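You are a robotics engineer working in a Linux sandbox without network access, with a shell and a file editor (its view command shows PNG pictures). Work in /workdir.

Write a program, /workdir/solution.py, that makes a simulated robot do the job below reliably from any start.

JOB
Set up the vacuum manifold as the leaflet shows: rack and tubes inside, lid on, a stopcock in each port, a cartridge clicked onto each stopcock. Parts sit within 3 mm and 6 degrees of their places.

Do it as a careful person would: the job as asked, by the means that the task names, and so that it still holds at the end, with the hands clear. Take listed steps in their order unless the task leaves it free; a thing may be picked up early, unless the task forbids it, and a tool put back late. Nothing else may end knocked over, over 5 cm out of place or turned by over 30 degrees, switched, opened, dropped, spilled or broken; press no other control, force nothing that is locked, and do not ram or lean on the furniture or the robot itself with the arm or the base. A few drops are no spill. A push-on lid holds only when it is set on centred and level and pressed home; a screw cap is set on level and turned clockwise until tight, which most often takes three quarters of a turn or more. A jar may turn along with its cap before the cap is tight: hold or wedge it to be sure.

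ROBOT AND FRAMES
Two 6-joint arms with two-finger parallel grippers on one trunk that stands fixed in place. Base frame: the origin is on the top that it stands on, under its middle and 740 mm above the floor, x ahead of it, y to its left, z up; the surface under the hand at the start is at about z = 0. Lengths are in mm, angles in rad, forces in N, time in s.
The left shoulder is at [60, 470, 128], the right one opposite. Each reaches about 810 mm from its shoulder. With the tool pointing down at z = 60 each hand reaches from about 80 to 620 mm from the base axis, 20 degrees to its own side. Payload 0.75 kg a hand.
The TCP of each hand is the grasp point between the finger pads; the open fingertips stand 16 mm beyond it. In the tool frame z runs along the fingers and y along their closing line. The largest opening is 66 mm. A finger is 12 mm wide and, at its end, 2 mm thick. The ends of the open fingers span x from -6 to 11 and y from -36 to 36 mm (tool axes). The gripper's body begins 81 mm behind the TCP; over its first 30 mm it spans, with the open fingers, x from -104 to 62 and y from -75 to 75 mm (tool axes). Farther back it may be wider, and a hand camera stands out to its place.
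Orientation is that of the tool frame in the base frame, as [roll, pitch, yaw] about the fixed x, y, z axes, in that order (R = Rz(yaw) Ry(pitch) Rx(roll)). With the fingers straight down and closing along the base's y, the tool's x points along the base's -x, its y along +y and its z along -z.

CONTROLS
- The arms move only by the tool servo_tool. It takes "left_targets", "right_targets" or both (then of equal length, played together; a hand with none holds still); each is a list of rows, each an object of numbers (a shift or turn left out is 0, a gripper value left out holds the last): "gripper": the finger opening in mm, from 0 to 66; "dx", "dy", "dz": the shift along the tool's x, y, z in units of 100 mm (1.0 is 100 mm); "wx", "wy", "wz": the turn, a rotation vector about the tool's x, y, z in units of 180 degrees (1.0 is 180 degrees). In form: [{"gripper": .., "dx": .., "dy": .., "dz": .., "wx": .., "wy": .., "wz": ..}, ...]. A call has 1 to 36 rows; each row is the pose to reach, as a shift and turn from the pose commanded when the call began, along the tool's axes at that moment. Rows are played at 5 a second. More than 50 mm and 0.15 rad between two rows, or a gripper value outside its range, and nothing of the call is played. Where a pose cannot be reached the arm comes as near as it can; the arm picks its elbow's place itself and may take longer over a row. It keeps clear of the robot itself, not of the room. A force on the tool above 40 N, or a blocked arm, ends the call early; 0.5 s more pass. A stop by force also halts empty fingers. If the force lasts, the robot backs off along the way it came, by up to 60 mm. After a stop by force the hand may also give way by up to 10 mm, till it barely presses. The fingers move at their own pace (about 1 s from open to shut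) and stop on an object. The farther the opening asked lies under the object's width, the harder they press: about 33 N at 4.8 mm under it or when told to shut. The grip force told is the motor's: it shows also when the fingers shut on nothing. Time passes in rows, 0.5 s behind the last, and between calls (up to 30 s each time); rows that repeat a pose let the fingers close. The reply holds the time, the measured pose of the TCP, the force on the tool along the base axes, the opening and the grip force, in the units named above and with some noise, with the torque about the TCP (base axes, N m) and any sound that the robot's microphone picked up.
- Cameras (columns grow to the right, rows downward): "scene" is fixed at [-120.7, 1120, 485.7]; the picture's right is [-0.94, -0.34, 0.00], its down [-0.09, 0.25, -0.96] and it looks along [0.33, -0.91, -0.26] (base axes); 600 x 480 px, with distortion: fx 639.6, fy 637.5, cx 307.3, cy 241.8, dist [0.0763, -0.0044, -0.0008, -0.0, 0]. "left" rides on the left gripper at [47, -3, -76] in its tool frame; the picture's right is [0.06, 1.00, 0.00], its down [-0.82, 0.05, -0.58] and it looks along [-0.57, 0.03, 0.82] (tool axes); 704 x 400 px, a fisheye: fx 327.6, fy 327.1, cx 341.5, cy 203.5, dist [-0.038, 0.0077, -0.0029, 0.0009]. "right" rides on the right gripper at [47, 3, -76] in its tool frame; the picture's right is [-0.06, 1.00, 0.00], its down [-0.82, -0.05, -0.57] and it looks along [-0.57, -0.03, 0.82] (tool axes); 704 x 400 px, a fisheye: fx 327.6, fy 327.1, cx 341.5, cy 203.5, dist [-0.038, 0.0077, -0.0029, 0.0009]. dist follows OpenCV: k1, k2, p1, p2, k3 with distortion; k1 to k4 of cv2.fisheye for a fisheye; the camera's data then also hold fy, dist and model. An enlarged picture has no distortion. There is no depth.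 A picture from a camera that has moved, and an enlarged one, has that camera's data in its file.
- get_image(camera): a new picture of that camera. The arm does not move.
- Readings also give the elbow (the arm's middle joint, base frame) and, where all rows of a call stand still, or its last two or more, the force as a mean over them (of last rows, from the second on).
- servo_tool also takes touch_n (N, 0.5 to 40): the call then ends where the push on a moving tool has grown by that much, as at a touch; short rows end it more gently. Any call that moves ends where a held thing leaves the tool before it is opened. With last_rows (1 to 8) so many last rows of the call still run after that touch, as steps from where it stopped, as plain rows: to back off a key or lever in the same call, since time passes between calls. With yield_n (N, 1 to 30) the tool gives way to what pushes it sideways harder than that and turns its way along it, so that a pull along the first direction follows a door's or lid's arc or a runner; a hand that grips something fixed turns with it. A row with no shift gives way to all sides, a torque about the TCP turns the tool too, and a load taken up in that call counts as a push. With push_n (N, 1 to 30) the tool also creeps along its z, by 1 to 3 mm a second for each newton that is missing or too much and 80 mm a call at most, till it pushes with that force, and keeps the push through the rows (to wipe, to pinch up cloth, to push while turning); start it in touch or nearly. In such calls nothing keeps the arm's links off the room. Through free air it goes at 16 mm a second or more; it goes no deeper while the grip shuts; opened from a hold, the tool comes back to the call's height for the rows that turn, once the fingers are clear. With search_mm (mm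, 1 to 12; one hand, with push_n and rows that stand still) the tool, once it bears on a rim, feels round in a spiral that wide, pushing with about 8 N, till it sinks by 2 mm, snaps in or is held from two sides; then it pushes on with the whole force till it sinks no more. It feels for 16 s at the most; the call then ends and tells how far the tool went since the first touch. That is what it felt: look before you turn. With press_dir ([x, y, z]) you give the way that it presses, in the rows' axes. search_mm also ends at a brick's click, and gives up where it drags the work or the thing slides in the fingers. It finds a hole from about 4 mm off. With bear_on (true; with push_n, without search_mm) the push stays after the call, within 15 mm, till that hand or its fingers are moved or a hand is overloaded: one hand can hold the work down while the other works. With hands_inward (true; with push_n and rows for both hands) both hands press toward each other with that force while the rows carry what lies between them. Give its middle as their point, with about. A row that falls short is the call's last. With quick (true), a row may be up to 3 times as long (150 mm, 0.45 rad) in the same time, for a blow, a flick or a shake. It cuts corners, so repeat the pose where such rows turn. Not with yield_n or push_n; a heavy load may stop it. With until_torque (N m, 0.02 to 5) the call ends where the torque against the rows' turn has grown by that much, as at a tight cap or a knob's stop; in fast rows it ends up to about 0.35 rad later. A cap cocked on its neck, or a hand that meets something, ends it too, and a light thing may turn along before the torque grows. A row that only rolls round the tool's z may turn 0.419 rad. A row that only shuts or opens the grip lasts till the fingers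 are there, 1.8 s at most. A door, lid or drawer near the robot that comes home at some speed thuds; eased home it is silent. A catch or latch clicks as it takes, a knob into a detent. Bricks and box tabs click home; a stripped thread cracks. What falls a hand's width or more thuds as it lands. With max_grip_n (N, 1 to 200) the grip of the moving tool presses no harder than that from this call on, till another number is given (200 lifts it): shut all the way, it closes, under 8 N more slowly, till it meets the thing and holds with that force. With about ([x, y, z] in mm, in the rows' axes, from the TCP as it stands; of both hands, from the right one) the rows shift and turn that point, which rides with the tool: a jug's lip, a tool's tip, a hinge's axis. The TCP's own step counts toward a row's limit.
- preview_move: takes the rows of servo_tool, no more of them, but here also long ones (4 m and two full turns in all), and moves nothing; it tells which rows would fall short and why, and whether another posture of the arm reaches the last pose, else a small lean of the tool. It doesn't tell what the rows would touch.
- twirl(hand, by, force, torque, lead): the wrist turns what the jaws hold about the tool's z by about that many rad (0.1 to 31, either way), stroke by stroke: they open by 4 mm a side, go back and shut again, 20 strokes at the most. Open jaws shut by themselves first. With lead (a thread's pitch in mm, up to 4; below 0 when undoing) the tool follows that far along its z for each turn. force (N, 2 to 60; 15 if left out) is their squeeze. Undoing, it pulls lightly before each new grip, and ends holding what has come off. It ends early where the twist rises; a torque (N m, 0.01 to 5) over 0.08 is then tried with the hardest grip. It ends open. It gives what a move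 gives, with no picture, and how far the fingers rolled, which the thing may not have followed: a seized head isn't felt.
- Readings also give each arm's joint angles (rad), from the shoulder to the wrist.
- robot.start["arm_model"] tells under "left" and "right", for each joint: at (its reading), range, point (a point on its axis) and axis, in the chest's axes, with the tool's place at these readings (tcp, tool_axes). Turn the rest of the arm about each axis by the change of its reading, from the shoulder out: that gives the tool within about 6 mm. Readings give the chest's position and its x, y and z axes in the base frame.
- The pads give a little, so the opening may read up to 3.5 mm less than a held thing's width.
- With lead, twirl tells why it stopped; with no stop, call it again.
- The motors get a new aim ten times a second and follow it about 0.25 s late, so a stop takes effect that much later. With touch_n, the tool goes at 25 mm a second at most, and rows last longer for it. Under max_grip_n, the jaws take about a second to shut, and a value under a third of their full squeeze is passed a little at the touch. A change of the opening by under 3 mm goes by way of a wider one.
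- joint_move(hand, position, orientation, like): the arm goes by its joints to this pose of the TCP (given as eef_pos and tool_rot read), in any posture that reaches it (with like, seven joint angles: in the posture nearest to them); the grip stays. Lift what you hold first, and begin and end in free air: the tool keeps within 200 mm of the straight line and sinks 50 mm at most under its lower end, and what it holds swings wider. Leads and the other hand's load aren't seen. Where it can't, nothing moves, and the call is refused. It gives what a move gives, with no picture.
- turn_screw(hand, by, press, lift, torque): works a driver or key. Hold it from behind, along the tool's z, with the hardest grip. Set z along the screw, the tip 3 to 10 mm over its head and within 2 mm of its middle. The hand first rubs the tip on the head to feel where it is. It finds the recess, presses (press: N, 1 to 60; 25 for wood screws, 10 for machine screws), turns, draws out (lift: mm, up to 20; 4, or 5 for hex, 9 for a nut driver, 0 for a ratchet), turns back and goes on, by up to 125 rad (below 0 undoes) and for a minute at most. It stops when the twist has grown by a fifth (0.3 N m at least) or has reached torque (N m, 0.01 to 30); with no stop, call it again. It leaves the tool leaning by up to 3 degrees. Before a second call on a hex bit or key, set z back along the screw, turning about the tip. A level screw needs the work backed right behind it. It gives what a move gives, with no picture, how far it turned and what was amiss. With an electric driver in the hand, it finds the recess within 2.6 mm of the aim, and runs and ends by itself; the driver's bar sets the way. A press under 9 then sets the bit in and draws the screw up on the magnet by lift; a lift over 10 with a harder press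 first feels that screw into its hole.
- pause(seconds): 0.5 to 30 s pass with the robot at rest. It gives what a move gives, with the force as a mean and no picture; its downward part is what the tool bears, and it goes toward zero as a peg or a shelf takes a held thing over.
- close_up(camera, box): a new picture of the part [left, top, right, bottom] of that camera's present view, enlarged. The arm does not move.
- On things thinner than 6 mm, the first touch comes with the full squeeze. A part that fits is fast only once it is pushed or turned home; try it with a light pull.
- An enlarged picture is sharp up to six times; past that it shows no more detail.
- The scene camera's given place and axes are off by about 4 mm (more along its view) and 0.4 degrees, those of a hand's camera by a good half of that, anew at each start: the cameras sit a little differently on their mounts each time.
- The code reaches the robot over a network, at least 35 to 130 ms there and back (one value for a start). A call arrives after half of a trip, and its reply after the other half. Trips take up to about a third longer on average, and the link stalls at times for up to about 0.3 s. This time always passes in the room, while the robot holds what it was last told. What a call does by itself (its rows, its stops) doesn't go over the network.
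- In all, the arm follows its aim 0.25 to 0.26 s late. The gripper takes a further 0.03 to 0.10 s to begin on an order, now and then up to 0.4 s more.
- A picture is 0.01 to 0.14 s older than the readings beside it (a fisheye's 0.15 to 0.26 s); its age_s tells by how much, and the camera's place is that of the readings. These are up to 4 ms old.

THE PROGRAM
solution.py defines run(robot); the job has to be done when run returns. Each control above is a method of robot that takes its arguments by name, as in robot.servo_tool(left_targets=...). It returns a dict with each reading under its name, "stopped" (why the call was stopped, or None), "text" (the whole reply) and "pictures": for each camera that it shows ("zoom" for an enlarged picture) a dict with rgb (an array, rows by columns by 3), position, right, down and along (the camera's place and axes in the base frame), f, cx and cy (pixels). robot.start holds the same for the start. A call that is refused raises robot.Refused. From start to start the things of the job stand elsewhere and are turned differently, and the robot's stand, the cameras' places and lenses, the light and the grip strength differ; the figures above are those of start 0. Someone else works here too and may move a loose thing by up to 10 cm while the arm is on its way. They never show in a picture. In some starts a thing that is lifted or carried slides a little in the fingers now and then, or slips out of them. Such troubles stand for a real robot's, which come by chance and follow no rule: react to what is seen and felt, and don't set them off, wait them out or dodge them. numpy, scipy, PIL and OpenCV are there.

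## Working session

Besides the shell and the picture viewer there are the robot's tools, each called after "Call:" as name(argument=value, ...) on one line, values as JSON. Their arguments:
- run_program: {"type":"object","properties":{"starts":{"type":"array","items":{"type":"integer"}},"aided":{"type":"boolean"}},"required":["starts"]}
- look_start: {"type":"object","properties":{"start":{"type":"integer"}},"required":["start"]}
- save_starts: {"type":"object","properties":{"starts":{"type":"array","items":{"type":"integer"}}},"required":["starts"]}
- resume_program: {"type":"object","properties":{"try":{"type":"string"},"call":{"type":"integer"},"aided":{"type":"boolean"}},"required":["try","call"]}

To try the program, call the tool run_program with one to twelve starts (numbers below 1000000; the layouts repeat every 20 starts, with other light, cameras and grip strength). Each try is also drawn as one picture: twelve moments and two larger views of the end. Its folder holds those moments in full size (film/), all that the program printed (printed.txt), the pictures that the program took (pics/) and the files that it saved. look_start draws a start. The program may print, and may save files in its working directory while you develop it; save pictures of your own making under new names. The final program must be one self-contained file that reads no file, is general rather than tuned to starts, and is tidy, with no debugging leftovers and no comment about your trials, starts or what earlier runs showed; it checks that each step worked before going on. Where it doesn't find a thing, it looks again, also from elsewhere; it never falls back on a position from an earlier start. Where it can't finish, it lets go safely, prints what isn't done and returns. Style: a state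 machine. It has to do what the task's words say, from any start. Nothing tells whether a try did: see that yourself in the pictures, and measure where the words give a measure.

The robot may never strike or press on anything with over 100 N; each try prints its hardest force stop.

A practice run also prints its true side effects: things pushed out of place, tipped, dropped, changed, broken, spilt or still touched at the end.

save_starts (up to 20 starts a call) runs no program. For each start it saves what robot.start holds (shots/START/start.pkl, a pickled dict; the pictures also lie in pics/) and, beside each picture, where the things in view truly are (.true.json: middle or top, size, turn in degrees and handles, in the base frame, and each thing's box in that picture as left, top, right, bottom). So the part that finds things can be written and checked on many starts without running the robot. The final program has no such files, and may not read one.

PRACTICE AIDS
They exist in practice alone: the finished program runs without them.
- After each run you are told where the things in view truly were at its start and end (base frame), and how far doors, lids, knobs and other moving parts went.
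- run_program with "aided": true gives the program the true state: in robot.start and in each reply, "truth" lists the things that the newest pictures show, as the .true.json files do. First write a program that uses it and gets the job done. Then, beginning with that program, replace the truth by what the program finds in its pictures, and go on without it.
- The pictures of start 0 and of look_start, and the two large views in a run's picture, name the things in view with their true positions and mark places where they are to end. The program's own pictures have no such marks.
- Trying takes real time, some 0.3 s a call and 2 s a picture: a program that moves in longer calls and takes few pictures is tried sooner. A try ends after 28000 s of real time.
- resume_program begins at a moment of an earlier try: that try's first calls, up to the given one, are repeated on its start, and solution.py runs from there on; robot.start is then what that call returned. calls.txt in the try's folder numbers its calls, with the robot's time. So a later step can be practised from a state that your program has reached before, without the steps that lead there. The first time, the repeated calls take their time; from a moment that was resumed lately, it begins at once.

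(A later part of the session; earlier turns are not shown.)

```bash
cd /workdir; ls; wc -l src/*.py; cat src/a_geo.py src/b_mod.py
```

```text
__pycache__
alltrue.py
an1.py
an2.py
an3.py
an4.py
an5.py
an6.py
an7.py
an8.py
an9.py
bun.py
calib1.pkl
dv.py
lib.py
meas.py
mont.py
orth.py
pics
runs
shots
solution.py
src
start0
t1.py
t2.py
t3.py
t4.py
t5.py
v
vis.py
  217 src/a_geo.py
  112 src/b_mod.py
  155 src/c_vis.py
   93 src/d_filter.py
  136 src/e_arm.py
  137 src/f_world.py
   88 src/g_plan.py
   59 src/h_eye.py
  997 total
"""Sets up the vacuum manifold: rack, tubes, lid, stopcocks, cartridges, in that order.

Things are found by fitting the edges of simple solid models to hand-camera close-ups. One Kalman
filter holds their poses together with the arms' joint errors and the cameras' mounting errors.
A state machine (class Job) takes each part through look, grasp, carry, align, insert and check.
Lengths are in mm, angles in rad, forces in N.
"""
import itertools
from functools import lru_cache

import cv2
import numpy as np

DEG = np.pi / 180
X, Y, Z = np.eye(3)
RANDOM = np.random.default_rng(0)


class Trouble(Exception):
    """A step did not work."""


# ---------------------------------------------------------------- poses (single or stacked)

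def norm(v):
    return np.linalg.norm(v, axis=-1)


def unit(v):
    v = np.asarray(v, float)
    return v / (norm(v)[..., None] + 1e-12)


def skew(v):
    return np.cross(np.eye(3), np.asarray(v, float)[..., None, :])


def pose(shift=(0, 0, 0), turn=(0, 0, 0)):
    """The pose with this origin and rotation vector."""
    shift, turn = np.broadcast_arrays(np.asarray(shift, float), np.asarray(turn, float))
    angle, k = norm(turn)[..., None, None], skew(unit(turn))
    T = np.zeros(shift.shape[:-1] + (4, 4))
    T[..., :3, :3] = np.eye(3) + np.sin(angle) * k + (1 - np.cos(angle)) * k @ k
    T[..., :3, 3], T[..., 3, 3] = shift, 1
    return T


def turned(axis, angle):
    return pose(turn=np.multiply.outer(angle, axis))


def inverse(T):
    return np.linalg.inv(T)


def carry(T, points):
    return np.asarray(points, float) @ np.swapaxes(T[..., :3, :3], -1, -2) + T[..., None, :3, 3]


def place(T, point):
    return T[..., :3, :3] @ np.asarray(point, float) + T[..., :3, 3]


def nudged(T, step):
    """T shifted by step[:3] and turned about its own origin by step[3:], both in the outer axes."""
    step = np.asarray(step, float)
    out = pose(turn=step[..., 3:]) @ T
    out[..., :3, 3] = T[..., :3, 3] + step[..., :3]
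    return out


def between(A, B):
    """The step that nudges A to B."""
    return np.r_[B[:3, 3] - A[:3, 3], cv2.Rodrigues(B[:3, :3] @ A[:3, :3].T)[0].ravel()]


def scatter(S, shape):
    return RANDOM.multivariate_normal(np.zeros(6), S, shape, check_valid='ignore')


def heading(v):
    return np.arctan2(v[..., 1], v[..., 0])


def grid(*axes):
    return np.array(list(itertools.product(*axes)), float)


def pointing(yaw, tilt):
    """The tool turned fingers down and back towards yaw; tilt > 0 swings the fingers that way."""
    return turned(Z, yaw) @ turned(Y, np.pi - np.asarray(tilt))


# ---------------------------------------------------------------- solids

PAINT = {  # brightness, red - green, yellow - blue: against the table top
    'white': (.25, 0, 0), 'pale': (-.1, 0, 0), 'grey': (-.35, 0, 0), 'dark': (-1, 0, 0), 'hole': (-1.5, 0, 0),
    'blue': (-.4, -.25, -.5), 'green': (-.5, -.45, .1), 'red': (-.4, .65, .37), 'cream': (0, .1, .25),
    'brass': (-.2, .25, .6)}


class Block:
    """A box in the frame `on`; with top = (x0, y0, x1, y1) it tapers to that rectangle."""

    def __init__(self, low, high, paint='dark', creases=True, top=None, on=np.eye(4)):
        self.paint, self.creases = paint, creases
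        ends = [(low[0], low[1], high[0], high[1]), top or (low[0], low[1], high[0], high[1])]
        c = carry(on, [[[(ends[k][2 * i], ends[k][2 * j + 1], (low[2], high[2])[k]) for k in (0, 1)]
                        for j in (0, 1)] for i in (0, 1)])
        self.corners, self.size = c.reshape(-1, 3), max(np.subtract(high, low))
        faces = [np.take(c, side, axis) for axis in range(3) for side in (0, 1)]
        normals = unit([np.cross(f[1, 0] - f[0, 0], f[0, 1] - f[0, 0]) for f in faces])
        middles = np.array([f.mean((0, 1)) for f in faces])
        self.normals = normals * np.sign(((middles - self.corners.mean(0)) * normals).sum(1))[:, None]
        self.levels = (middles * self.normals).sum(1)
        self.rims = [(np.take(np.take(c, j, b), i, a), 2 * a + i, 2 * b + j)
                     for a, b in ((0, 1), (0, 2), (1, 2)) for i in (0, 1) for j in (0, 1)]

    def edges(self, eye, step):
        """Runs of (points, tangents, outward directions) on the edges that face the eye."""
        facing = self.normals @ eye > self.levels
        for (a, b), f, g in self.rims:
            if self.paint == 'glass' or facing[f] != facing[g] or (facing[f] and self.creases):
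                n = int(norm(b - a) / step + .7)
                along = (np.arange(n)[:, None] + .5) / max(n, 1)
                yield a + along * (b - a), unit(b - a) + 0 * along, self.normals[f] + self.normals[g] + 0 * along

    def hit(self, eye, rays, shrink):
        """Where eye + t * ray enters the solid."""
        slope = self.normals @ rays.T + 1e-12
        t = (self.levels - shrink - self.normals @ eye)[:, None] / slope
        enter, leave = np.where(slope < 0, t, -np.inf).max(0), np.where(slope > 0, t, np.inf).min(0)
        return np.where((enter < leave) & (leave > 0), enter, np.inf)

    def distance(self, points):
        out = self.normals @ points.T - self.levels[:, None]
        out = np.maximum(out[0::2], out[1::2])
        return np.sqrt((np.maximum(out, 0) ** 2).sum(0)) + np.minimum(out.max(0), 0)


class Rod:
    """A cylinder from a to b; ends tells which of its two circles show as edges."""

    def __init__(self, a, b, radius, paint='dark', ends=(True, True)):
        self.a, self.b, self.radius, self.paint, self.ends = np.array(a, float), np.array(b, float), radius, paint, ends
        self.length, self.axis = norm(self.b - self.a), unit(self.b - self.a)
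        u = unit(np.cross(self.axis, Y if abs(self.axis[1]) < .9 else X))
        self.across = np.array([u, np.cross(self.axis, u)])
        self.corners = np.concatenate([end + radius * self.ring(8) for end in (self.a, self.b)])

    def ring(self, n):
        angle = (np.arange(n) + .5) * 2 * np.pi / n
        return np.c_[np.cos(angle), np.sin(angle)] @ self.across

    def edges(self, eye, step):
        ring, flat = self.ring(max(int(2 * np.pi * self.radius / step), 4)), self.length < .1
        for end, out, shows in zip((self.a, self.b), (-self.axis, self.axis), self.ends):
            if shows:
                seen = ring[((ring @ (eye - end) > self.radius) & (not flat)) | (out @ (eye - end) > 0)]
                yield end + self.radius * seen, np.cross(self.axis, seen), seen + out * (not flat)
        aside = (eye - self.a) @ self.across.T @ self.across
        if not flat and norm(aside) > self.radius:
            n, cos = int(self.length / step + .7), self.radius / norm(aside)
            along = (np.arange(n)[:, None] + .5) / max(n, 1)
            for side in (-1, 1):
                out = unit(aside) * cos + side * np.cross(self.axis, unit(aside)) * np.sqrt(1 - cos * cos)
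                yield self.a + self.radius * out + along * (self.b - self.a), self.axis + 0 * along, out + 0 * along

    def hit(self, eye, rays, shrink):
        start, aside, slope = self.across @ (eye - self.a), rays @ self.across.T, rays @ self.axis + 1e-12
        a, b = (aside * aside).sum(1) + 1e-12, aside @ start
        square = b * b - a * (start @ start - (self.radius - shrink) ** 2)
        root, inset = np.sqrt(np.maximum(square, 0)), min(shrink, self.length / 3)
        caps = (np.array([[inset], [self.length - inset]]) - self.axis @ (eye - self.a)) / slope
        enter, leave = np.maximum((-b - root) / a, caps.min(0)), np.minimum((-b + root) / a, caps.max(0))
        return np.where((square > 0) & (enter < leave) & (leave > 0), enter, np.inf)

    def distance(self, points):
        u, v, w = np.r_[self.across, [self.axis]] @ (points - self.a).T
        out, past = np.hypot(u, v) - self.radius, np.abs(w - self.length / 2) - self.length / 2
        return np.hypot(np.maximum(out, 0), np.maximum(past, 0)) + np.minimum(np.maximum(out, past), 0)


def slab(x, y, z0, z1, paint='dark', creases=True, at=(0, 0)):
    return Block((at[0] - x, at[1] - y, z0), (at[0] + x, at[1] + y, z1), paint, creases)


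def post(radius, z0, z1, paint='dark', ends=(True, True), at=(0, 0)):
    return Rod((*at, z0), (*at, z1), radius, paint, ends)


def disc(radius, z, paint='hole', at=(0, 0)):
    return post(radius, z - .02, z + .04, paint, (False, True), at)


def first_hit(solids, eye, points, shrink=0.):
    """How far along each sight line to the points the first opaque solid comes."""
    return np.min([s.hit(eye, points - eye, shrink) for s in solids if s.paint != 'glass'], 0)


def shade(solids, eye, points):
    """The colour along each sight line, paler for each pane of glass in front."""
    t, glass = np.array([s.hit(eye, points - eye, 0) for s in solids]), np.array([s.paint == 'glass' for s in solids])
    first, paints = t[~glass].min(0), np.array([PAINT[s.paint] for s in solids if s.paint != 'glass'])
    return paints[t[~glass].argmin(0)] * (np.isfinite(first) * .55 ** (t[glass] < first).sum(0))[:, None]


def outline(solids, eye, step):
    """Visible edge points with their tangents, outward directions and the colour step going inward."""
    points, tangents, out = (np.concatenate(column) for column in zip(*(run for s in solids for run in s.edges(eye, step))))
    side = unit(np.cross(tangents, points - eye))
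    side *= np.where((side * out).sum(1) < 0, -1, 1)[:, None]
    seen = first_hit(solids, eye, points, .1) > 1 - .15 / norm(points - eye)
    points, tangents, side = points[seen], tangents[seen], side[seen]
    contrast = np.subtract(*np.split(shade(solids, eye, np.r_[points - .3 * side, points + .3 * side]), 2))
    contrast[norm(contrast[:, 1:]) > .2, 0] = 0
    return points, tangents, side, contrast


# ---------------------------------------------------------------- the things (origins at bottom centre)

SLOTS = (-82, -52, -22, 22, 52, 82)
OPEN = 66
BARS = (18.5, 103.5)


def tray(*bars):
    rims = [slab(2.5, 122, 3, 11, 'dark', False, (x, 0)) for x in (-162, 162)]
    rims += [slab(159.5, 2.5, 3, 11, 'dark', False, (0, y)) for y in (-119.5, 119.5)]
    return [slab(161, 118.5, 0, 4, 'dark', False), *rims, *bars]


def printed(left, bottom, width, height, paint, slant=0., depths=(0, .5)):
    """A patch on the leaflet, which leans back."""
    shear = np.eye(4)
    shear[1, 0] = slant
    return Block((0, 0, depths[0]), (width, height, depths[1]), paint, False, on=turned(X, 60 * DEG) @ pose((left, bottom, 0)) @ shear)


SHAPES = {
    'tank': [slab(112, 46, 3, 14.5, 'dark', False), slab(108, 42, 0, 3, 'dark', False),
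             *(slab(112, 4.8, 14.5, 121, 'glass', at=(0, y)) for y in (-41.1, 41.1)),
             *(slab(4.5, 36.3, 14.5, 121, 'glass', at=(x, 0)) for x in (-107.5, 107.5)),
             Rod((-86.4, -46, 30), (-86.4, -52, 30), 6.8, 'brass'), Rod((-86.4, -52, 30), (-86.4, -66, 30), 3.3, 'brass'),
             Rod((86, -46, 39.5), (86, -58, 39.5), 16, 'white'), Block((-42, -46.3, 4.5), (42, -46, 13), 'white', False)],
    'rack': [slab(99, 33, 0, 4, 'blue'), slab(99, 13.6, 4, 9.5, 'blue'), slab(99, 20, 50, 55, 'blue'),
             *(slab(2, 11.2, 9.5, 50, 'blue', at=(x, 0)) for x in (-97, 0, 97)), slab(7.8, 6.8, 55, 96, 'blue'),
             *(disc(8.5, z, 'blue', (x, 0)) for x in SLOTS for z in (9.5, 55))],
    'tube': [post(8, 0, 90, 'white'), disc(7, 90, 'white')],
    'lid': [slab(101, 35, 0, 8.5, 'white', False), slab(112, 46, 8.5, 17, 'white'), slab(8, 15, 17, 40, 'white'),
            *(post(8, 17, 29.6, 'grey', at=(x, 0)) for x in SLOTS), *(disc(3.6, 29.6, 'grey', (x, 0)) for x in SLOTS)],
    'stopcock': [post(2.9, 0, 10.5, 'cream', (True, False)), post(6, 10.5, 35.8, 'cream'), disc(3.5, 35.8, 'grey'),
                 Rod((0, 7.2, 17.4), (0, -7.7, 17.4), 3.9, 'red'), Block((-1.4, -13.2, 11.7), (1.4, -7.7, 23.2), 'red', False)],
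    'cartridge': [post(2.1, 0, 8, 'white', (True, False)), post(7.75, 8, 54, 'white', (True, False)),
                  post(7.8, 54, 66, 'green'), post(7.75, 66, 72, 'white', (False, False)), post(10, 72, 74, 'white')],
    'tube tray': tray(*(slab(16.2, 90, 4, 35, at=(x, 0)) for x in BARS)),
    'parts tray': tray(slab(11.3, 112, 4, 18, at=(BARS[0], 0)), slab(13.5, 112, 4, 32, at=(BARS[1], 0)),
                       *(disc(r, z, 'hole', (x, y)) for r, z, x in zip((3.2, 8.2), (18, 32), BARS) for y in range(-95, 96, 38))),
    'leaflet': [printed(-210, 1, 420, 302, 'white', 0, (-3, 0)), printed(-198, 279, 268, 19, 'pale'), printed(109, 50, 92, 39, 'pale'),
                *(printed(x, y, 11, 22, 'dark') for x, y in ((-201, 249), (-97, 249), (6, 249), (109, 249), (-200, 114), (-97, 114))),
                *(printed(*patch, -.25) for patch in ((-198, 172, 93, 61, 'grey'), (-95, 172, 93, 61, 'pale'), (8, 172, 93, 61, 'pale'),
                                                      (111, 168, 93, 75, 'pale'), (-196, 31, 91, 60, 'pale'),
                                                      (-85, 27, 73, 48, 'pale'), (7, 38, 92, 62, 'grey')))],
}
POLE = [post(50, 0, 115), Rod((-10, 0, 110), (-298, 0, 1000), 26)]


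@lru_cache(None)
def bounds(kind):
    corners = np.concatenate([solid.corners for solid in SHAPES[kind]])
    return Block(corners.min(0), corners.max(0))


def fingers(gap, length, base, tip):
    """Both fingers in the tool frame, from their sections (x0, y0, x1, y1) beyond the jaw's face."""
    def section(corners, side):
        y0, y1 = sorted(side * (gap / 2 + y) for y in corners[1::2])
        return corners[0], y0, corners[2], y1
    return [Block((*section(base, side)[:2], 16 - length), (*section(base, side)[2:], 16), 'dark', False, section(tip, side))
            for side in (-1, 1)]


SHAPES['fingertips'] = fingers(OPEN, 20, (-9, 1.8, 11.7, 11.5), (-1.5, -.1, 8.4, 1.5))


def jaws(gap):
    """All of the hand that its camera has in view."""
    return fingers(gap, 62, (-26, 3.5, 22, 27), (-2, 0, 8.5, 2))


# ---------------------------------------------------------------- an arm's kinematics (single or stacked)

SHOULDERS = {'left': (60, 470, 128), 'right': (60, -470, 128)}
LINKS = ((0, 0, 0), (0, 0, 0), (60, 0, 300), (0, 0, 300), (0, 0, 0), (0, 0, 0))
AXES = np.array([Z, Y, Y, Z, Y, Z])
HAND = 199.7
LOWEST = np.array([-2.9, -1.7, .25, -2.9, .25, -2.9])
HIGHEST = np.array([2.9, 1.15, 2.7, 2.9, 2.15, 2.9])


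def frames(side, q):
    """The frame behind each joint, and last the tool's."""
    T, out = pose(SHOULDERS[side]), []
    for i, (link, axis) in enumerate(zip(LINKS, AXES)):
        T = T @ pose(link, np.multiply.outer(q[..., i], axis))
        out.append(T)
    return np.array(out + [T @ pose(HAND * Z)])


def jacobian(side, q):
    F = frames(side, q)
    axes = np.einsum('nij,nj->ni', F[:6, :3, :3], AXES)
    return np.c_[np.cross(axes, F[6, :3, 3] - F[:6, :3, 3]), axes].T


def joints(side, T):
    """The elbow-up joint angles for a tool pose; not a number beyond the arm's length."""
    wrist = place(T, -HAND * Z) - SHOULDERS[side]
    upper, fore, bend = norm(LINKS[2]), norm(LINKS[3]), np.arctan2(LINKS[2][0], LINKS[2][2])
    cos = (norm(wrist) ** 2 - upper ** 2 - fore ** 2) / (2 * upper * fore)
    elbow = np.arccos(np.where(np.abs(cos) < 1, cos, np.nan))
    lean = np.arctan2(norm(wrist[..., :2]), wrist[..., 2]) - np.arctan2(fore * np.sin(elbow), upper + fore * cos)
    M = turned(Y, -lean - elbow) @ turned(Z, -heading(wrist)) @ T
    return np.stack([heading(wrist), lean - bend, elbow + bend, heading(M[..., 2]),
                     np.arccos(np.clip(M[..., 2, 2], -1, 1)), np.arctan2(M[..., 2, 1], -M[..., 2, 0])], -1)


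def within(q):
    return ((q > LOWEST) & (q < HIGHEST)).all(-1)
```

```bash
cd /workdir; cat src/c_vis.py src/d_filter.py
```

```text
# ---------------------------------------------------------------- pictures and edge fitting

def sample(image, pixels):
    flat = pixels.reshape(-1, 2).astype(np.float32)
    rows = np.concatenate([flat, np.zeros((-len(flat) % 512, 2), np.float32)]).reshape(-1, 512, 2)
    out = cv2.remap(image, rows, None, cv2.INTER_LINEAR, borderMode=cv2.BORDER_REPLICATE)
    return out.reshape(-1, 3)[:len(flat)].reshape(pixels.shape[:-1] + (3,))


def response(step, contrast):
    """How well a measured colour step agrees with the expected one; weak ones may go either way."""
    size = np.sqrt((step * step) @ np.float32([1, 2, 2]))
    signed = (step * unit(contrast).astype(np.float32)).sum(-1)
    sure = (np.abs(contrast[..., 0]) > .3) | (norm(contrast[..., 1:]) > .2)
    return np.where(sure, signed, np.maximum(signed, .7 * size))


@lru_cache(None)
def template(kind, direction):
    """A few edge points of that kind as seen from that direction, favouring the ones that stand out."""
    box = bounds(kind)
    points, _, side, contrast = outline(SHAPES[kind], box.corners.mean(0) + 350 * unit(direction), box.size / 35)
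    worth = np.cumsum(np.minimum(norm(contrast), .5) + .06)
    return np.float32([points, side, contrast])[:, np.searchsorted(worth, (np.arange(56) + .5) / 56 * worth[-1])]


class Picture:
    """A close-up. Poses handed to its methods are in the camera's frame."""

    def __init__(self, data, arm):
        self.arm, self.f, self.middle = arm, data['f'], np.array([data['cx'], data['cy']])
        rgb = cv2.GaussianBlur(np.asarray(data['rgb'], np.float32), (0, 0), .8)
        plain = rgb[::6, ::6].reshape(-1, 3)
        plain = plain[(plain.min(1) > 40) & (plain.max(1) < np.minimum(250, 1.35 * plain.min(1)))]
        white = np.median(plain / plain.mean(1, keepdims=True), 0) if len(plain) > 200 else np.ones(3)
        mix = np.array([[1 / 3, 1 / 3, 1 / 3], [1, -1, 0], [.5, .5, -1]]) / white
        self.levels = [cv2.transform(rgb, mix)]
        for _ in range(4):
            self.levels.append(cv2.pyrDown(self.levels[-1]))
        self.free = np.zeros(rgb.shape[:2], np.uint8)
        self.free[3:-3, 3:-3] = 1

    def pixels(self, points):
        return points[..., :2] * (self.f / np.maximum(points[..., 2:], 2)) + self.middle.astype(points.dtype)

    def rays(self, pixels):
        flat = (np.asarray(pixels, float) - self.middle) / self.f
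        return unit(np.concatenate([flat, np.ones_like(flat[..., :1])], -1))

    def cover(self, solids, M, margin):
        """Marks what these solids hide."""
        for solid in solids:
            corners = carry(M, solid.corners)
            hull = cv2.convexHull(self.pixels(corners).astype(np.int32))
            cv2.fillConvexPoly(self.free, hull, 0)
            cv2.polylines(self.free, [hull], True, 0, int(2 * margin * self.f / 100) + 1)

    def shows(self, pixels):
        rows, columns = self.free.shape
        return self.free[np.clip(pixels[..., 1], 0, rows - 1).astype(int),
                         np.clip(pixels[..., 0], 0, columns - 1).astype(int)] > 0

    def coloured(self, paint):
        light, red, yellow = np.moveaxis(self.levels[0], -1, 0)
        red, yellow = red / (light + 15), yellow / (light + 15)
        return (self.free > 0) & {
            'red': (red > .42) & (red > 1.15 * yellow), 'green': (red < -.27) & (yellow > -.12),
            'blue': (yellow < -.36) & (red < -.1), 'brass': (yellow > .42) & (red > .1) & (red < .8 * yellow)}[paint]

    def blobs(self, paint):
        """Sight lines to the patches of that colour, with their solid angles."""
        _, _, stats, middles = cv2.connectedComponentsWithStats(self.coloured(paint).astype(np.uint8))
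        return [(ray, area * ray[2] ** 3 / self.f ** 2)
                for ray, area in zip(self.rays(middles[1:]), stats[1:, 4]) if area >= 6]

    def support(self, kind, poses, blur):
        """For each pose, the mean evidence for that kind's edges when looking blur mm to both sides of them."""
        eyes = unit(-np.einsum('nji,nj->ni', poses[:, :3, :3], place(poses, bounds(kind).corners.mean(0))))
        keys, which = np.unique(np.round(eyes * 3.5).astype(int), axis=0, return_inverse=True)
        points, side, contrast = np.stack([template(kind, tuple(key)) for key in keys], 1)[:, which.ravel()]
        level = int(np.clip(np.log2(blur * self.f / max(np.median(poses[:, 2, 3]), 50)) + .3, 0, len(self.levels) - 1))
        poses = poses.astype(np.float32)
        inner, outer = (self.pixels((points + sign * np.float32(blur) * side) @ poses[:, :3, :3].transpose(0, 2, 1)
                                    + poses[:, None, :3, 3]) for sign in (-1, 1))
        a, b = (sample(self.levels[level], at / 2 ** level) for at in (inner, outer))
        evidence = response((a - b) / ((a + b)[..., :1] / 2 + 15), contrast)
        return (np.tanh(evidence / .25) * (self.shows(inner) & self.shows(outer))).mean(1)

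    def sift(self, kind, poses, S, blurs):
        """Keeps the best supported poses and scatters new ones round them, ever more finely; best first."""
        for blur, finer in zip(blurs, blurs[1:]):
            best = poses[np.argsort(-self.support(kind, poses, blur))[:30]]
            steps = scatter(S * (finer / blurs[0]) ** 2, (12, len(best)))
            poses = np.r_[best, nudged(best + np.zeros((12, 1, 1, 1)), steps).reshape(-1, 4, 4)]
        return poses[np.argsort(-self.support(kind, poses, blurs[-1]))]


class Fit:
    """Draws a model's edges onto those in the picture, from the pose M and within the prior (M0, S)."""

    def __init__(self, picture, edges, M, M0, S, reaches):
        self.M, self.count, self.matched, self.least, self.colour, self.merit, self.surprise = M, 0, 0, 0, 0, 0, 0
        stiffness = np.linalg.inv(S + 1e-8 * np.eye(6))
        for reach in reaches:
            points, tangents, side, contrast = edges(self.M)
            arms = points @ self.M[:3, :3].T
            seen = arms + self.M[:3, 3]
            at = picture.pixels(seen)
            keep = picture.shows(at)
            if keep.sum() < 8:
                return
            arms, seen, at, contrast = arms[keep], seen[keep], at[keep], contrast[keep]
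            along = unit(picture.pixels(seen + .1 * tangents[keep] @ self.M[:3, :3].T) - at)
            across = along[:, ::-1] * [-1, 1]
            outward = picture.pixels(seen + .1 * side[keep] @ self.M[:3, :3].T) - at
            across *= np.where((outward * across).sum(1) < 0, -1, 1)[:, None]
            offsets, strength = self.peaks(picture, at, along, across, contrast, reach + 2)
            slope = np.c_[across, -(across * seen[:, :2]).sum(1) / seen[:, 2]] * picture.f / seen[:, 2:]
            J = np.c_[slope, np.cross(arms, slope)]
            step, rows, astray = np.zeros(6), np.arange(len(J)), between(M0, self.M)
            for scale in np.geomspace(reach, max(reach / 3, .7), 4):
                weights = strength / (1 + ((offsets - (J @ step)[:, None]) / scale) ** 2) ** 2
                best = weights.argmax(1)
                weighted = J.T * weights[rows, best] * (.15 / scale ** 2)
                self.H, pull = weighted @ J, weighted @ offsets[rows, best]
                step = np.linalg.solve(self.H + stiffness, pull - stiffness @ astray)
            self.M, self.pull = nudged(self.M, step), pull - self.H @ step
        tolerance = max(1.1, .2 * picture.f / self.M[2, 3])
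        good = (np.abs(offsets[rows, best] - J @ step) < tolerance) & (strength[rows, best] > 0)
        bright, plain = norm(contrast[:, 1:]) > .35, np.clip(norm(contrast), .1, .3)
        self.count, self.matched = len(J), np.average(good, weights=plain)
        whole, found = ((J.T * (plain * these)) @ J + 5 * stiffness for these in (1, good))
        self.least = np.linalg.eigvals(np.linalg.solve(whole, found)).real.min()  # the share matched in the worst direction
        self.colour = good[bright].mean() if bright.sum() > 5 else self.matched
        self.merit = (good * np.sqrt(strength[rows, best])).sum() / (len(J) + 10) * (1 + .3 * self.least)
        astray = between(M0, self.M)
        self.surprise = astray @ stiffness @ astray

    def sound(self):
        return self.matched > .55 and self.colour > .45 and self.surprise < 30

    @staticmethod
    def peaks(picture, at, along, across, contrast, reach):
        """The candidate edges on a short line across each model edge: offsets in pixels, and weights."""
        line = at[:, None] + np.arange(-reach - 2, reach + 3)[:, None] * across[:, None]
        profile = sum(sample(picture.levels[0], line + d * along[:, None]) for d in (-1.5, 0, 1.5)) / 3
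        step = (profile[:, :-2] - profile[:, 2:]) / (profile[..., :1].mean(1, keepdims=True) + 15)
        r = response(step, contrast[:, None]) * picture.shows(line[:, 1:-1])
        a, b, c = r[:, :-2], r[:, 1:-1], r[:, 2:]
        peak = (b > a) & (b >= c) & (b > .02)
        offsets = np.arange(-reach, reach + 1) + peak * .5 * (a - c) / np.where(peak, a - 2 * b + c, 1)
        b = b * peak
        return offsets, np.clip(b / .2, 0, 1) ** .7 * np.sqrt(b / (b.max(1, keepdims=True) + 1e-6))


# ---------------------------------------------------------------- the filter

def spread(shift, degrees):
    """The covariance of a step."""
    return np.diag(np.r_[np.broadcast_to(shift, 3), np.broadcast_to(degrees, 3) * DEG] ** 2)


def lever(arm):
    """Maps a body's step at one point to its step at another, arm away."""
    return np.eye(6) - np.kron([[0, 1], [0, 0]], skew(arm))


def twice(T):
    return np.kron(np.eye(2), T[:3, :3])


class Node:
    """A pose on a parent's (or on the table), with six uncertain numbers in the filter."""

    def __init__(self, world, parent, local, doubt):
        self.world, self.parent, self.local = world, parent, local
        self.rows = slice(len(world.P), len(world.P) + 6)
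        world.P = np.pad(world.P, (0, 6))
        world.nodes.append(self)
        self.blur(doubt)

    @property
    def pose(self):
        return self.parent.pose @ self.local if self.parent else self.local

    def slope(self):
        """How the filter's numbers nudge this pose."""
        J, above = np.zeros((6, len(self.world.P))), np.eye(4)
        if self.parent:
            above = self.parent.pose
            J = lever(above[:3, :3] @ self.local[:3, 3]) @ self.parent.slope()
        J[:, self.rows] += twice(above)
        return J

    def seen_from(self, frame):
        """This pose in another node's frame, and its slope."""
        if frame is None:
            return self.pose, self.slope()
        A, B = frame.pose, self.pose
        return inverse(A) @ B, twice(A).T @ (self.slope() - lever(B[:3, 3] - A[:3, 3]) @ frame.slope())

    def expected(self, frame):
        M, J = self.seen_from(frame)
        return M, J @ self.world.P @ J.T

    def correct(self, step):
        self.local = nudged(self.local, step)

    def blur(self, doubt):
        self.world.P[self.rows, self.rows] += doubt

    def attach(self, parent, doubt):
        """From now on it rides on that parent."""
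        self.local, J = self.seen_from(parent)
        self.parent, P = parent, self.world.P
        P[self.rows] = J @ P
        P[:, self.rows] = P @ J.T
        self.blur(doubt)

    def reset(self, parent, local, doubt):
        self.parent, self.local = parent, local
        self.world.P[self.rows], self.world.P[:, self.rows] = 0, 0
        self.blur(doubt)

    def observe(self, frame, M, H, pull=0, floor=0):
        """Takes in that this pose is M in that frame, with information H; floor is what no measure resolves."""
        P, applied = self.world.P, np.zeros(len(self.world.P))
        for _ in range(2):
            now, J = self.seen_from(frame)
            gain = P @ J.T @ np.linalg.inv(np.eye(6) + H @ (J @ P @ J.T + floor))
            total = gain @ (H @ (between(now, M) + J @ applied) + pull)
            for node in self.world.nodes:
                node.correct((total - applied)[node.rows])
            applied = total
        P -= gain @ H @ J @ P
        P[:] = (P + P.T) / 2


class Thing(Node):
    def __init__(self, world, kind, parent, local, doubt):
        super().__init__(world, parent, local, doubt)
        self.kind, self.solids, self.box, self.seat = kind, SHAPES[kind], bounds(kind), None

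    @property
    def middle(self):
        return place(self.pose, self.box.corners.mean(0))
```

```bash
cd /workdir; cat src/e_arm.py src/f_world.py
```

```text
# ---------------------------------------------------------------- an arm with its camera

SLACK = np.array([3.3, 2.6, 3, 1.8, .8, 3.3]) / 1000  # friction: how far each joint trails its command, unloaded
STIFFNESS = np.array([43, 265, 227, 10, 37, 10.4]) * 1000  # N mm / rad


def dense(side, path, shift, turn):
    """The joint path with its steps cut up so that none moves the tool by more than that."""
    out = [path[0]]
    for a, b in zip(path, path[1:]):
        T = frames(side, np.linspace(a, b, 9))[6]
        size = max(np.max(norm(between(A, B).reshape(2, 3)) / (shift, turn)) for A, B in zip(T, T[1:]))
        out += list(np.linspace(a, b, int(8.3 * size) + 2)[1:])
    return np.array(out)


def sag(side, q):
    """How far each joint's command has to lie off it to bear the arm's own weight."""
    F = frames(side, q)
    lumps = (F[2, :3, 3], 1, 2), (F[3, :3, 3], .8, 3), (place(F[6], (-10, 0, -120)), .9, 6)
    moment = sum(mass * np.cross(at - F[:6, :3, 3], Z) * (np.arange(6) < borne)[:, None] for at, mass, borne in lumps)
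    return np.einsum('nij,nj,ni->n', F[:6, :3, :3], AXES, moment) * (0, 2, 2, 11, 6.5, 0) * 1e-5


def camera_pose(data):
    T = pose(data['position'])
    u, _, v = np.linalg.svd(np.c_[data['right'], data['down'], data['along']])
    T[:3, :3] = u @ v
    return T


class Arm(Node):
    """Its numbers in the filter are the errors of the six joint readings."""

    def __init__(self, world, robot, side):
        super().__init__(world, None, np.zeros(6), np.diag((np.array([.7, .7, .7, 1.3, .7, 2.7]) * DEG) ** 2))
        self.robot, self.side, self.held = robot, side, None
        self.note(robot.start)
        self.optics = {key: robot.start['pictures'][side][key] for key in ('f', 'fy', 'cx', 'cy', 'dist')}
        self.extent = np.array(robot.start['pictures'][side]['rgb'].shape[1::-1])
        self.mount = inverse(frames(side, self.reading)[6]) @ camera_pose(robot.start['pictures'][side])
        self.lens = Node(world, self, self.mount, spread(2.5, .3))
        self.tips = Thing(world, 'fingertips', self, np.eye(4), spread(.3, .2))
        self.command, self.trim = self.reading + sag(side, self.reading), np.zeros(6)

    @property
    def q(self):
        return self.reading + self.local

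    @property
    def pose(self):
        return frames(self.side, self.q)[6]

    def slope(self):
        J = np.zeros((6, len(self.world.P)))
        J[:, self.rows] = jacobian(self.side, self.q)
        return J

    def correct(self, step):
        self.local = self.local + step

    def note(self, reply):
        roll, pitch, yaw = reply[self.side + '_tool_rot']
        self.reading = joints(self.side, pose(reply[self.side + '_eef_pos'], yaw * Z) @ turned(Y, pitch) @ turned(X, roll))
        self.gap, self.force = reply[self.side + '_finger_gap'], np.array(reply[self.side + '_contact_force'])

    def wake(self):
        """Commands the pose that the arm is in, so that the command is known from here on."""
        T = frames(self.side, self.command)[6]
        angles = heading(T[2, [2, 1]]), -np.arcsin(T[2, 0]), heading(T[:2, 0])
        self.note(self.robot.joint_move(hand=self.side, position=T[:3, 3].tolist(), orientation=[float(a) for a in angles]))

    def play(self, commands, gap=None, pace=1., **options):
        """Runs through these joint commands; a stop is Trouble."""
        commands = dense(self.side, [self.command, *commands], 45 * pace, .14 * pace)[1:]
        for chunk in np.array_split(commands, -(-len(commands) // 36)):
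            poses = inverse(frames(self.side, self.command)[6]) @ frames(self.side, chunk)[6]
            steps = [between(np.eye(4), T) / np.repeat([100, np.pi], 3) for T in poses]
            rows = [dict(zip(('dx', 'dy', 'dz', 'wx', 'wy', 'wz'), step.tolist())) for step in steps]
            if gap is not None:
                rows[0]['gripper'] = float(gap)
            reply = self.robot.servo_tool(**{self.side + '_targets': rows}, **options)
            self.note(reply)
            self.command = self.reading if reply['stopped'] else chunk[-1]
            if reply['stopped']:
                raise Trouble(f"the {self.side} arm stopped: {reply['stopped']}")

    def lead(self, reading, way):
        """The command that brings the joints to this reading when they move that way."""
        droop = sag(self.side, reading)
        return reading + droop + self.trim + way * (SLACK + .5 * np.abs(droop))

    def follow(self, path, gap=None, pace=1., free=True, **options):
        """Takes the true joints along the path; in free air it learns how far they fall short."""
        path = np.array([self.q, *path]) - self.local
        self.blur(np.diag(np.abs(np.diff(path, axis=0)).sum(0) * 1e-3 ** 2))
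        ways = np.clip(np.diff(path, axis=0) / 1e-4, -1, 1)
        commands = [self.lead(reading, way) for reading, way in zip(path[1:], ways)]
        self.play(commands + [commands[-1]] * 2 + [self.lead(path[-1], 0)], gap, pace, **options)
        if free:
            self.trim = self.trim + .25 * np.abs(ways[-1]) * (path[-1] - self.reading)

    def glide(self, T, step=2., **options):
        """Takes the tool straight to that pose, step mm a row."""
        whole = between(self.pose, T)
        rows = int(max(norm(whole[:3]), 200 * norm(whole[3:]), 12) / step) + 1
        path = joints(self.side, nudged(self.pose + np.zeros((rows, 1, 1)), np.linspace(0, whole, rows + 1)[1:]))
        if not np.isfinite(path).all() or np.abs(np.diff(np.r_[[self.q], path], axis=0)).max() > .5:
            raise Trouble(f'the {self.side} arm cannot go straight there')
        self.follow(path, **options)

    def fisheye(self, points):
        """Where points in the camera's frame show in its whole picture."""
        angle = np.arctan2(norm(points[..., :2]), points[..., 2])
        angle = angle * np.polyval(np.r_[self.optics['dist'][::-1], 1], angle ** 2)
        return (unit(points[..., :2]) * angle[..., None] * (self.optics['f'], self.optics['fy'])
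                + (self.optics['cx'], self.optics['cy']))

    def close_up(self, points, margin=0.):
        """A picture round these points of the room, with the fingers masked."""
        at = self.fisheye(carry(inverse(self.lens.pose), points))
        low, high = np.clip(at.min(0) - margin, 0, self.extent), np.clip(at.max(0) + margin, 0, self.extent)
        half = np.clip((high - low).max() / 2, 45, self.extent[1] / 2)
        middle = np.clip((low + high) / 2, half, self.extent - half)
        box = [int(edge) for edge in np.r_[middle - half, middle + half]]
        return self.develop(self.robot.close_up(camera=self.side, box=box)['pictures']['zoom'])

    def develop(self, data):
        self.reading = joints(self.side, camera_pose(data) @ inverse(self.mount))
        picture = Picture(data, self)
        if self.gap > OPEN - 1.5 and self.tips.expected(self.lens)[1][0, 0] > .2 ** 2:
            self.world.track(picture, self.tips, False)
        picture.cover(jaws(self.gap), inverse(self.lens.local), 1 + 2 * np.sqrt(self.lens.expected(self)[1][0, 0]))
        return picture


# ---------------------------------------------------------------- what is where

BIG = ('tube tray', 'parts tray', 'rack', 'lid', 'tank', 'leaflet')
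MARKS = {'stopcock': ('red', 45, ((0, 6, 17.4), (0, -9, 17.4))), 'cartridge': ('green', 170, ((0, 0, 60),))}  # mm2, places
ROUGH = {'tube tray': 4, 'parts tray': 3, 'leaflet': 12}  # how much less exact these models are
ON_TABLE = Block((-60, -590, -10), (730, 590, 100))


class World:
    """The filter's covariance P, the things found so far, and hints: where colours suggest a small part."""

    def __init__(self):
        self.P, self.nodes, self.things, self.hints = np.zeros((0, 0)), [], [], []
        self.clutter = 280

    def all(self, kind):
        return [thing for thing in self.things if thing.kind == kind]

    def the(self, kind):
        return next(iter(self.all(kind)), None)

    def add(self, kind, parent, local, doubt):
        self.things.append(Thing(self, kind, parent, local, doubt))
        return self.things[-1]

    def forget(self, thing):
        self.things.remove(thing)

    def hidden(self, eye, points, but=None):
        """Which of these points the known things hide from the eye."""
        out = first_hit(POLE, eye, points) < 1
        for thing in self.things:
            back = inverse(thing.pose)
            start, ends = place(back, eye), carry(back, points)
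            near = np.flatnonzero(thing.box.hit(start, ends - start, 0) < 1)
            if len(near) and thing is not but:
                out[near] |= first_hit(thing.solids, start, ends[near], -.2) < 1 - 1.5 / norm(ends[near] - start)
        return out

    def edges(self, picture, kind, but=None):
        """A function from a pose in the camera's frame to the edges that would show."""
        C = picture.arm.lens.pose

        def visible(M):
            found = outline(SHAPES[kind], inverse(M)[:3, 3], max(5 * norm(M[:3, 3]) / picture.f, .4))
            keep = found[0][:, 2] > -2 if kind == 'fingertips' else ~self.hidden(C[:3, 3], carry(C @ M, found[0]), but)
            return [column[keep] for column in found]
        return visible

    def share(self, picture, kind, M, but=None):
        """How much of the outline shows."""
        C, points = picture.arm.lens.pose, outline(SHAPES[kind], inverse(M)[:3, 3], bounds(kind).size / 20)[0]
        shows = picture.shows(picture.pixels(carry(M, points))) & (carry(M, points)[:, 2] > 20)
        return np.mean(shows & ~self.hidden(C[:3, 3], carry(C @ M, points), but)) if shows.any() else 0.

    def locate(self, picture, thing, extra=0):
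        """The best fit within what is known of the thing's pose, widened by extra."""
        M0, S = thing.expected(picture.arm.lens)
        S, edges, pixel = S + extra, self.edges(picture, thing.kind, thing), norm(M0[:3, 3]) / picture.f
        doubt = np.sqrt(np.trace(S[:2, :2]) + np.trace(S[3:, 3:]) * (thing.box.size / 4) ** 2)
        S = S + resolution(thing, M0)
        fit = Fit(picture, edges, M0, M0, S, (int(np.clip(2 * doubt / pixel, 5, 14)), 5, 3))
        if doubt > 3 * pixel and fit.matched < .8:
            blurs = np.geomspace(np.clip(doubt / 2, 2 * pixel, thing.box.size / 10), max(1.5 * pixel, .4), 4)
            start = picture.sift(thing.kind, nudged(M0 + np.zeros((400, 1, 1)), scatter(S, 400)), S / 4, blurs)[0]
            fit = max(fit, Fit(picture, edges, start, M0, S, (7, 4, 3)), key=lambda f: f.merit)
        return fit

    def track(self, picture, thing, loose=True):
        """Refits a known thing, allowing a loose one to have shifted. True: seen, False: gone, None: out of sight."""
        lens = picture.arm.lens
        if self.share(picture, thing.kind, thing.seen_from(lens)[0], thing) < .2:
            return None
        for extra in (0 * np.eye(6), spread(3, 400 / thing.box.size))[:1 + loose]:
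            fit = self.locate(picture, thing, extra)
            if fit.count < 25:
                return None
            if fit.sound():
                thing.blur(extra)
                thing.observe(lens, fit.M, fit.H, fit.pull, resolution(thing, fit.M))
                return True
        return False

    def propose(self, picture, kind, poses, doubt, blurs):
        """The best fit that a search among these poses in the room leads to, either way round."""
        C, S = picture.arm.lens.expected(None)
        best = picture.sift(kind, inverse(C) @ poses, twice(C).T @ doubt @ twice(C), blurs)[0]
        moved = lever((C @ best)[:3, 3] - C[:3, 3])
        S = twice(C).T @ (4 * doubt + moved @ S @ moved.T) @ twice(C)
        fits = [Fit(picture, self.edges(picture, kind), M, M, S, (8, 5, 3)) for M in (best, best @ turned(Z, np.pi))]
        return max(fits, key=lambda fit: fit.merit)

    def discover(self, picture):
        """Searches the picture for the big things that are still missing; they stand upright."""
        for kind in BIG:
            if self.the(kind):
                continue
            C, free = picture.arm.lens.pose, picture.free.copy()
            for thing in self.things:
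                if 'tray' in thing.kind and kind not in ('rack', 'lid'):
                    picture.cover(thing.solids[:1], inverse(C) @ thing.pose, 1)
            pixels = RANDOM.uniform(0, free.shape[::-1], (16000, 2))
            rays = picture.rays(pixels[picture.shows(pixels)]) @ C[:3, :3].T
            places = C[:3, 3] - rays * C[2, 3] / np.minimum(rays[:, 2:], -.01)
            places = places[ON_TABLE.distance(places) < 0]
            if len(places) > 500:
                poses = pose(places, np.outer(RANDOM.uniform(-np.pi, np.pi, len(places)), Z))
                fit = self.propose(picture, kind, poses, spread((10, 10, 5), (1.5, 1.5, 6)), (12, 12, 8, 5, 3, 2))
                if kind == 'tube tray' or kind == 'parts tray':
                    other = 'tube tray' if kind == 'parts tray' else 'parts tray'
                    rival = self.propose(picture, other, np.array([C @ fit.M]), spread(2, .3), (2, 2))
                    kind, fit = max((kind, fit), (other, rival), key=lambda pair: pair[1].merit)
                if fit.sound() and self.share(picture, kind, fit.M) > .65 and not self.the(kind):
                    self.adopt(picture, kind, fit)
            picture.free = free

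    def adopt(self, picture, kind, fit):
        """Adds a big thing, on the table or on the tray under it."""
        lens = picture.arm.lens
        W = lens.pose @ fit.M
        raised = kind in ('rack', 'lid')
        level = pose((*W[:2, 3], 2 * raised), heading(W[:3, 0]) * Z)
        thing = self.add(kind, None, level, spread((30, 30, .2 + 2 * raised), (.05 + .5 * raised,) * 2 + (20,)))
        thing.observe(lens, fit.M, fit.H, fit.pull, resolution(thing, fit.M))
        if kind == 'tube tray':
            for x, y in grid(BARS, (-62, 0, 62)):
                self.add('tube', thing, pose((x, y, 4)), spread((1, 1, .5), 1))


def resolution(thing, M):
    """The covariance of what one picture cannot tell about a pose in the camera's frame."""
    size, distance, ray = thing.box.size, norm(M[:3, 3]), unit(M[:3, 3])
    R = spread(.08 + distance / 1800, 14 / size + distance / 5000)
    R[:3, :3] += np.outer(ray, ray) * (distance * (.1 / size + .002)) ** 2
    return R * ROUGH.get(thing.kind, 1) ** 2
```

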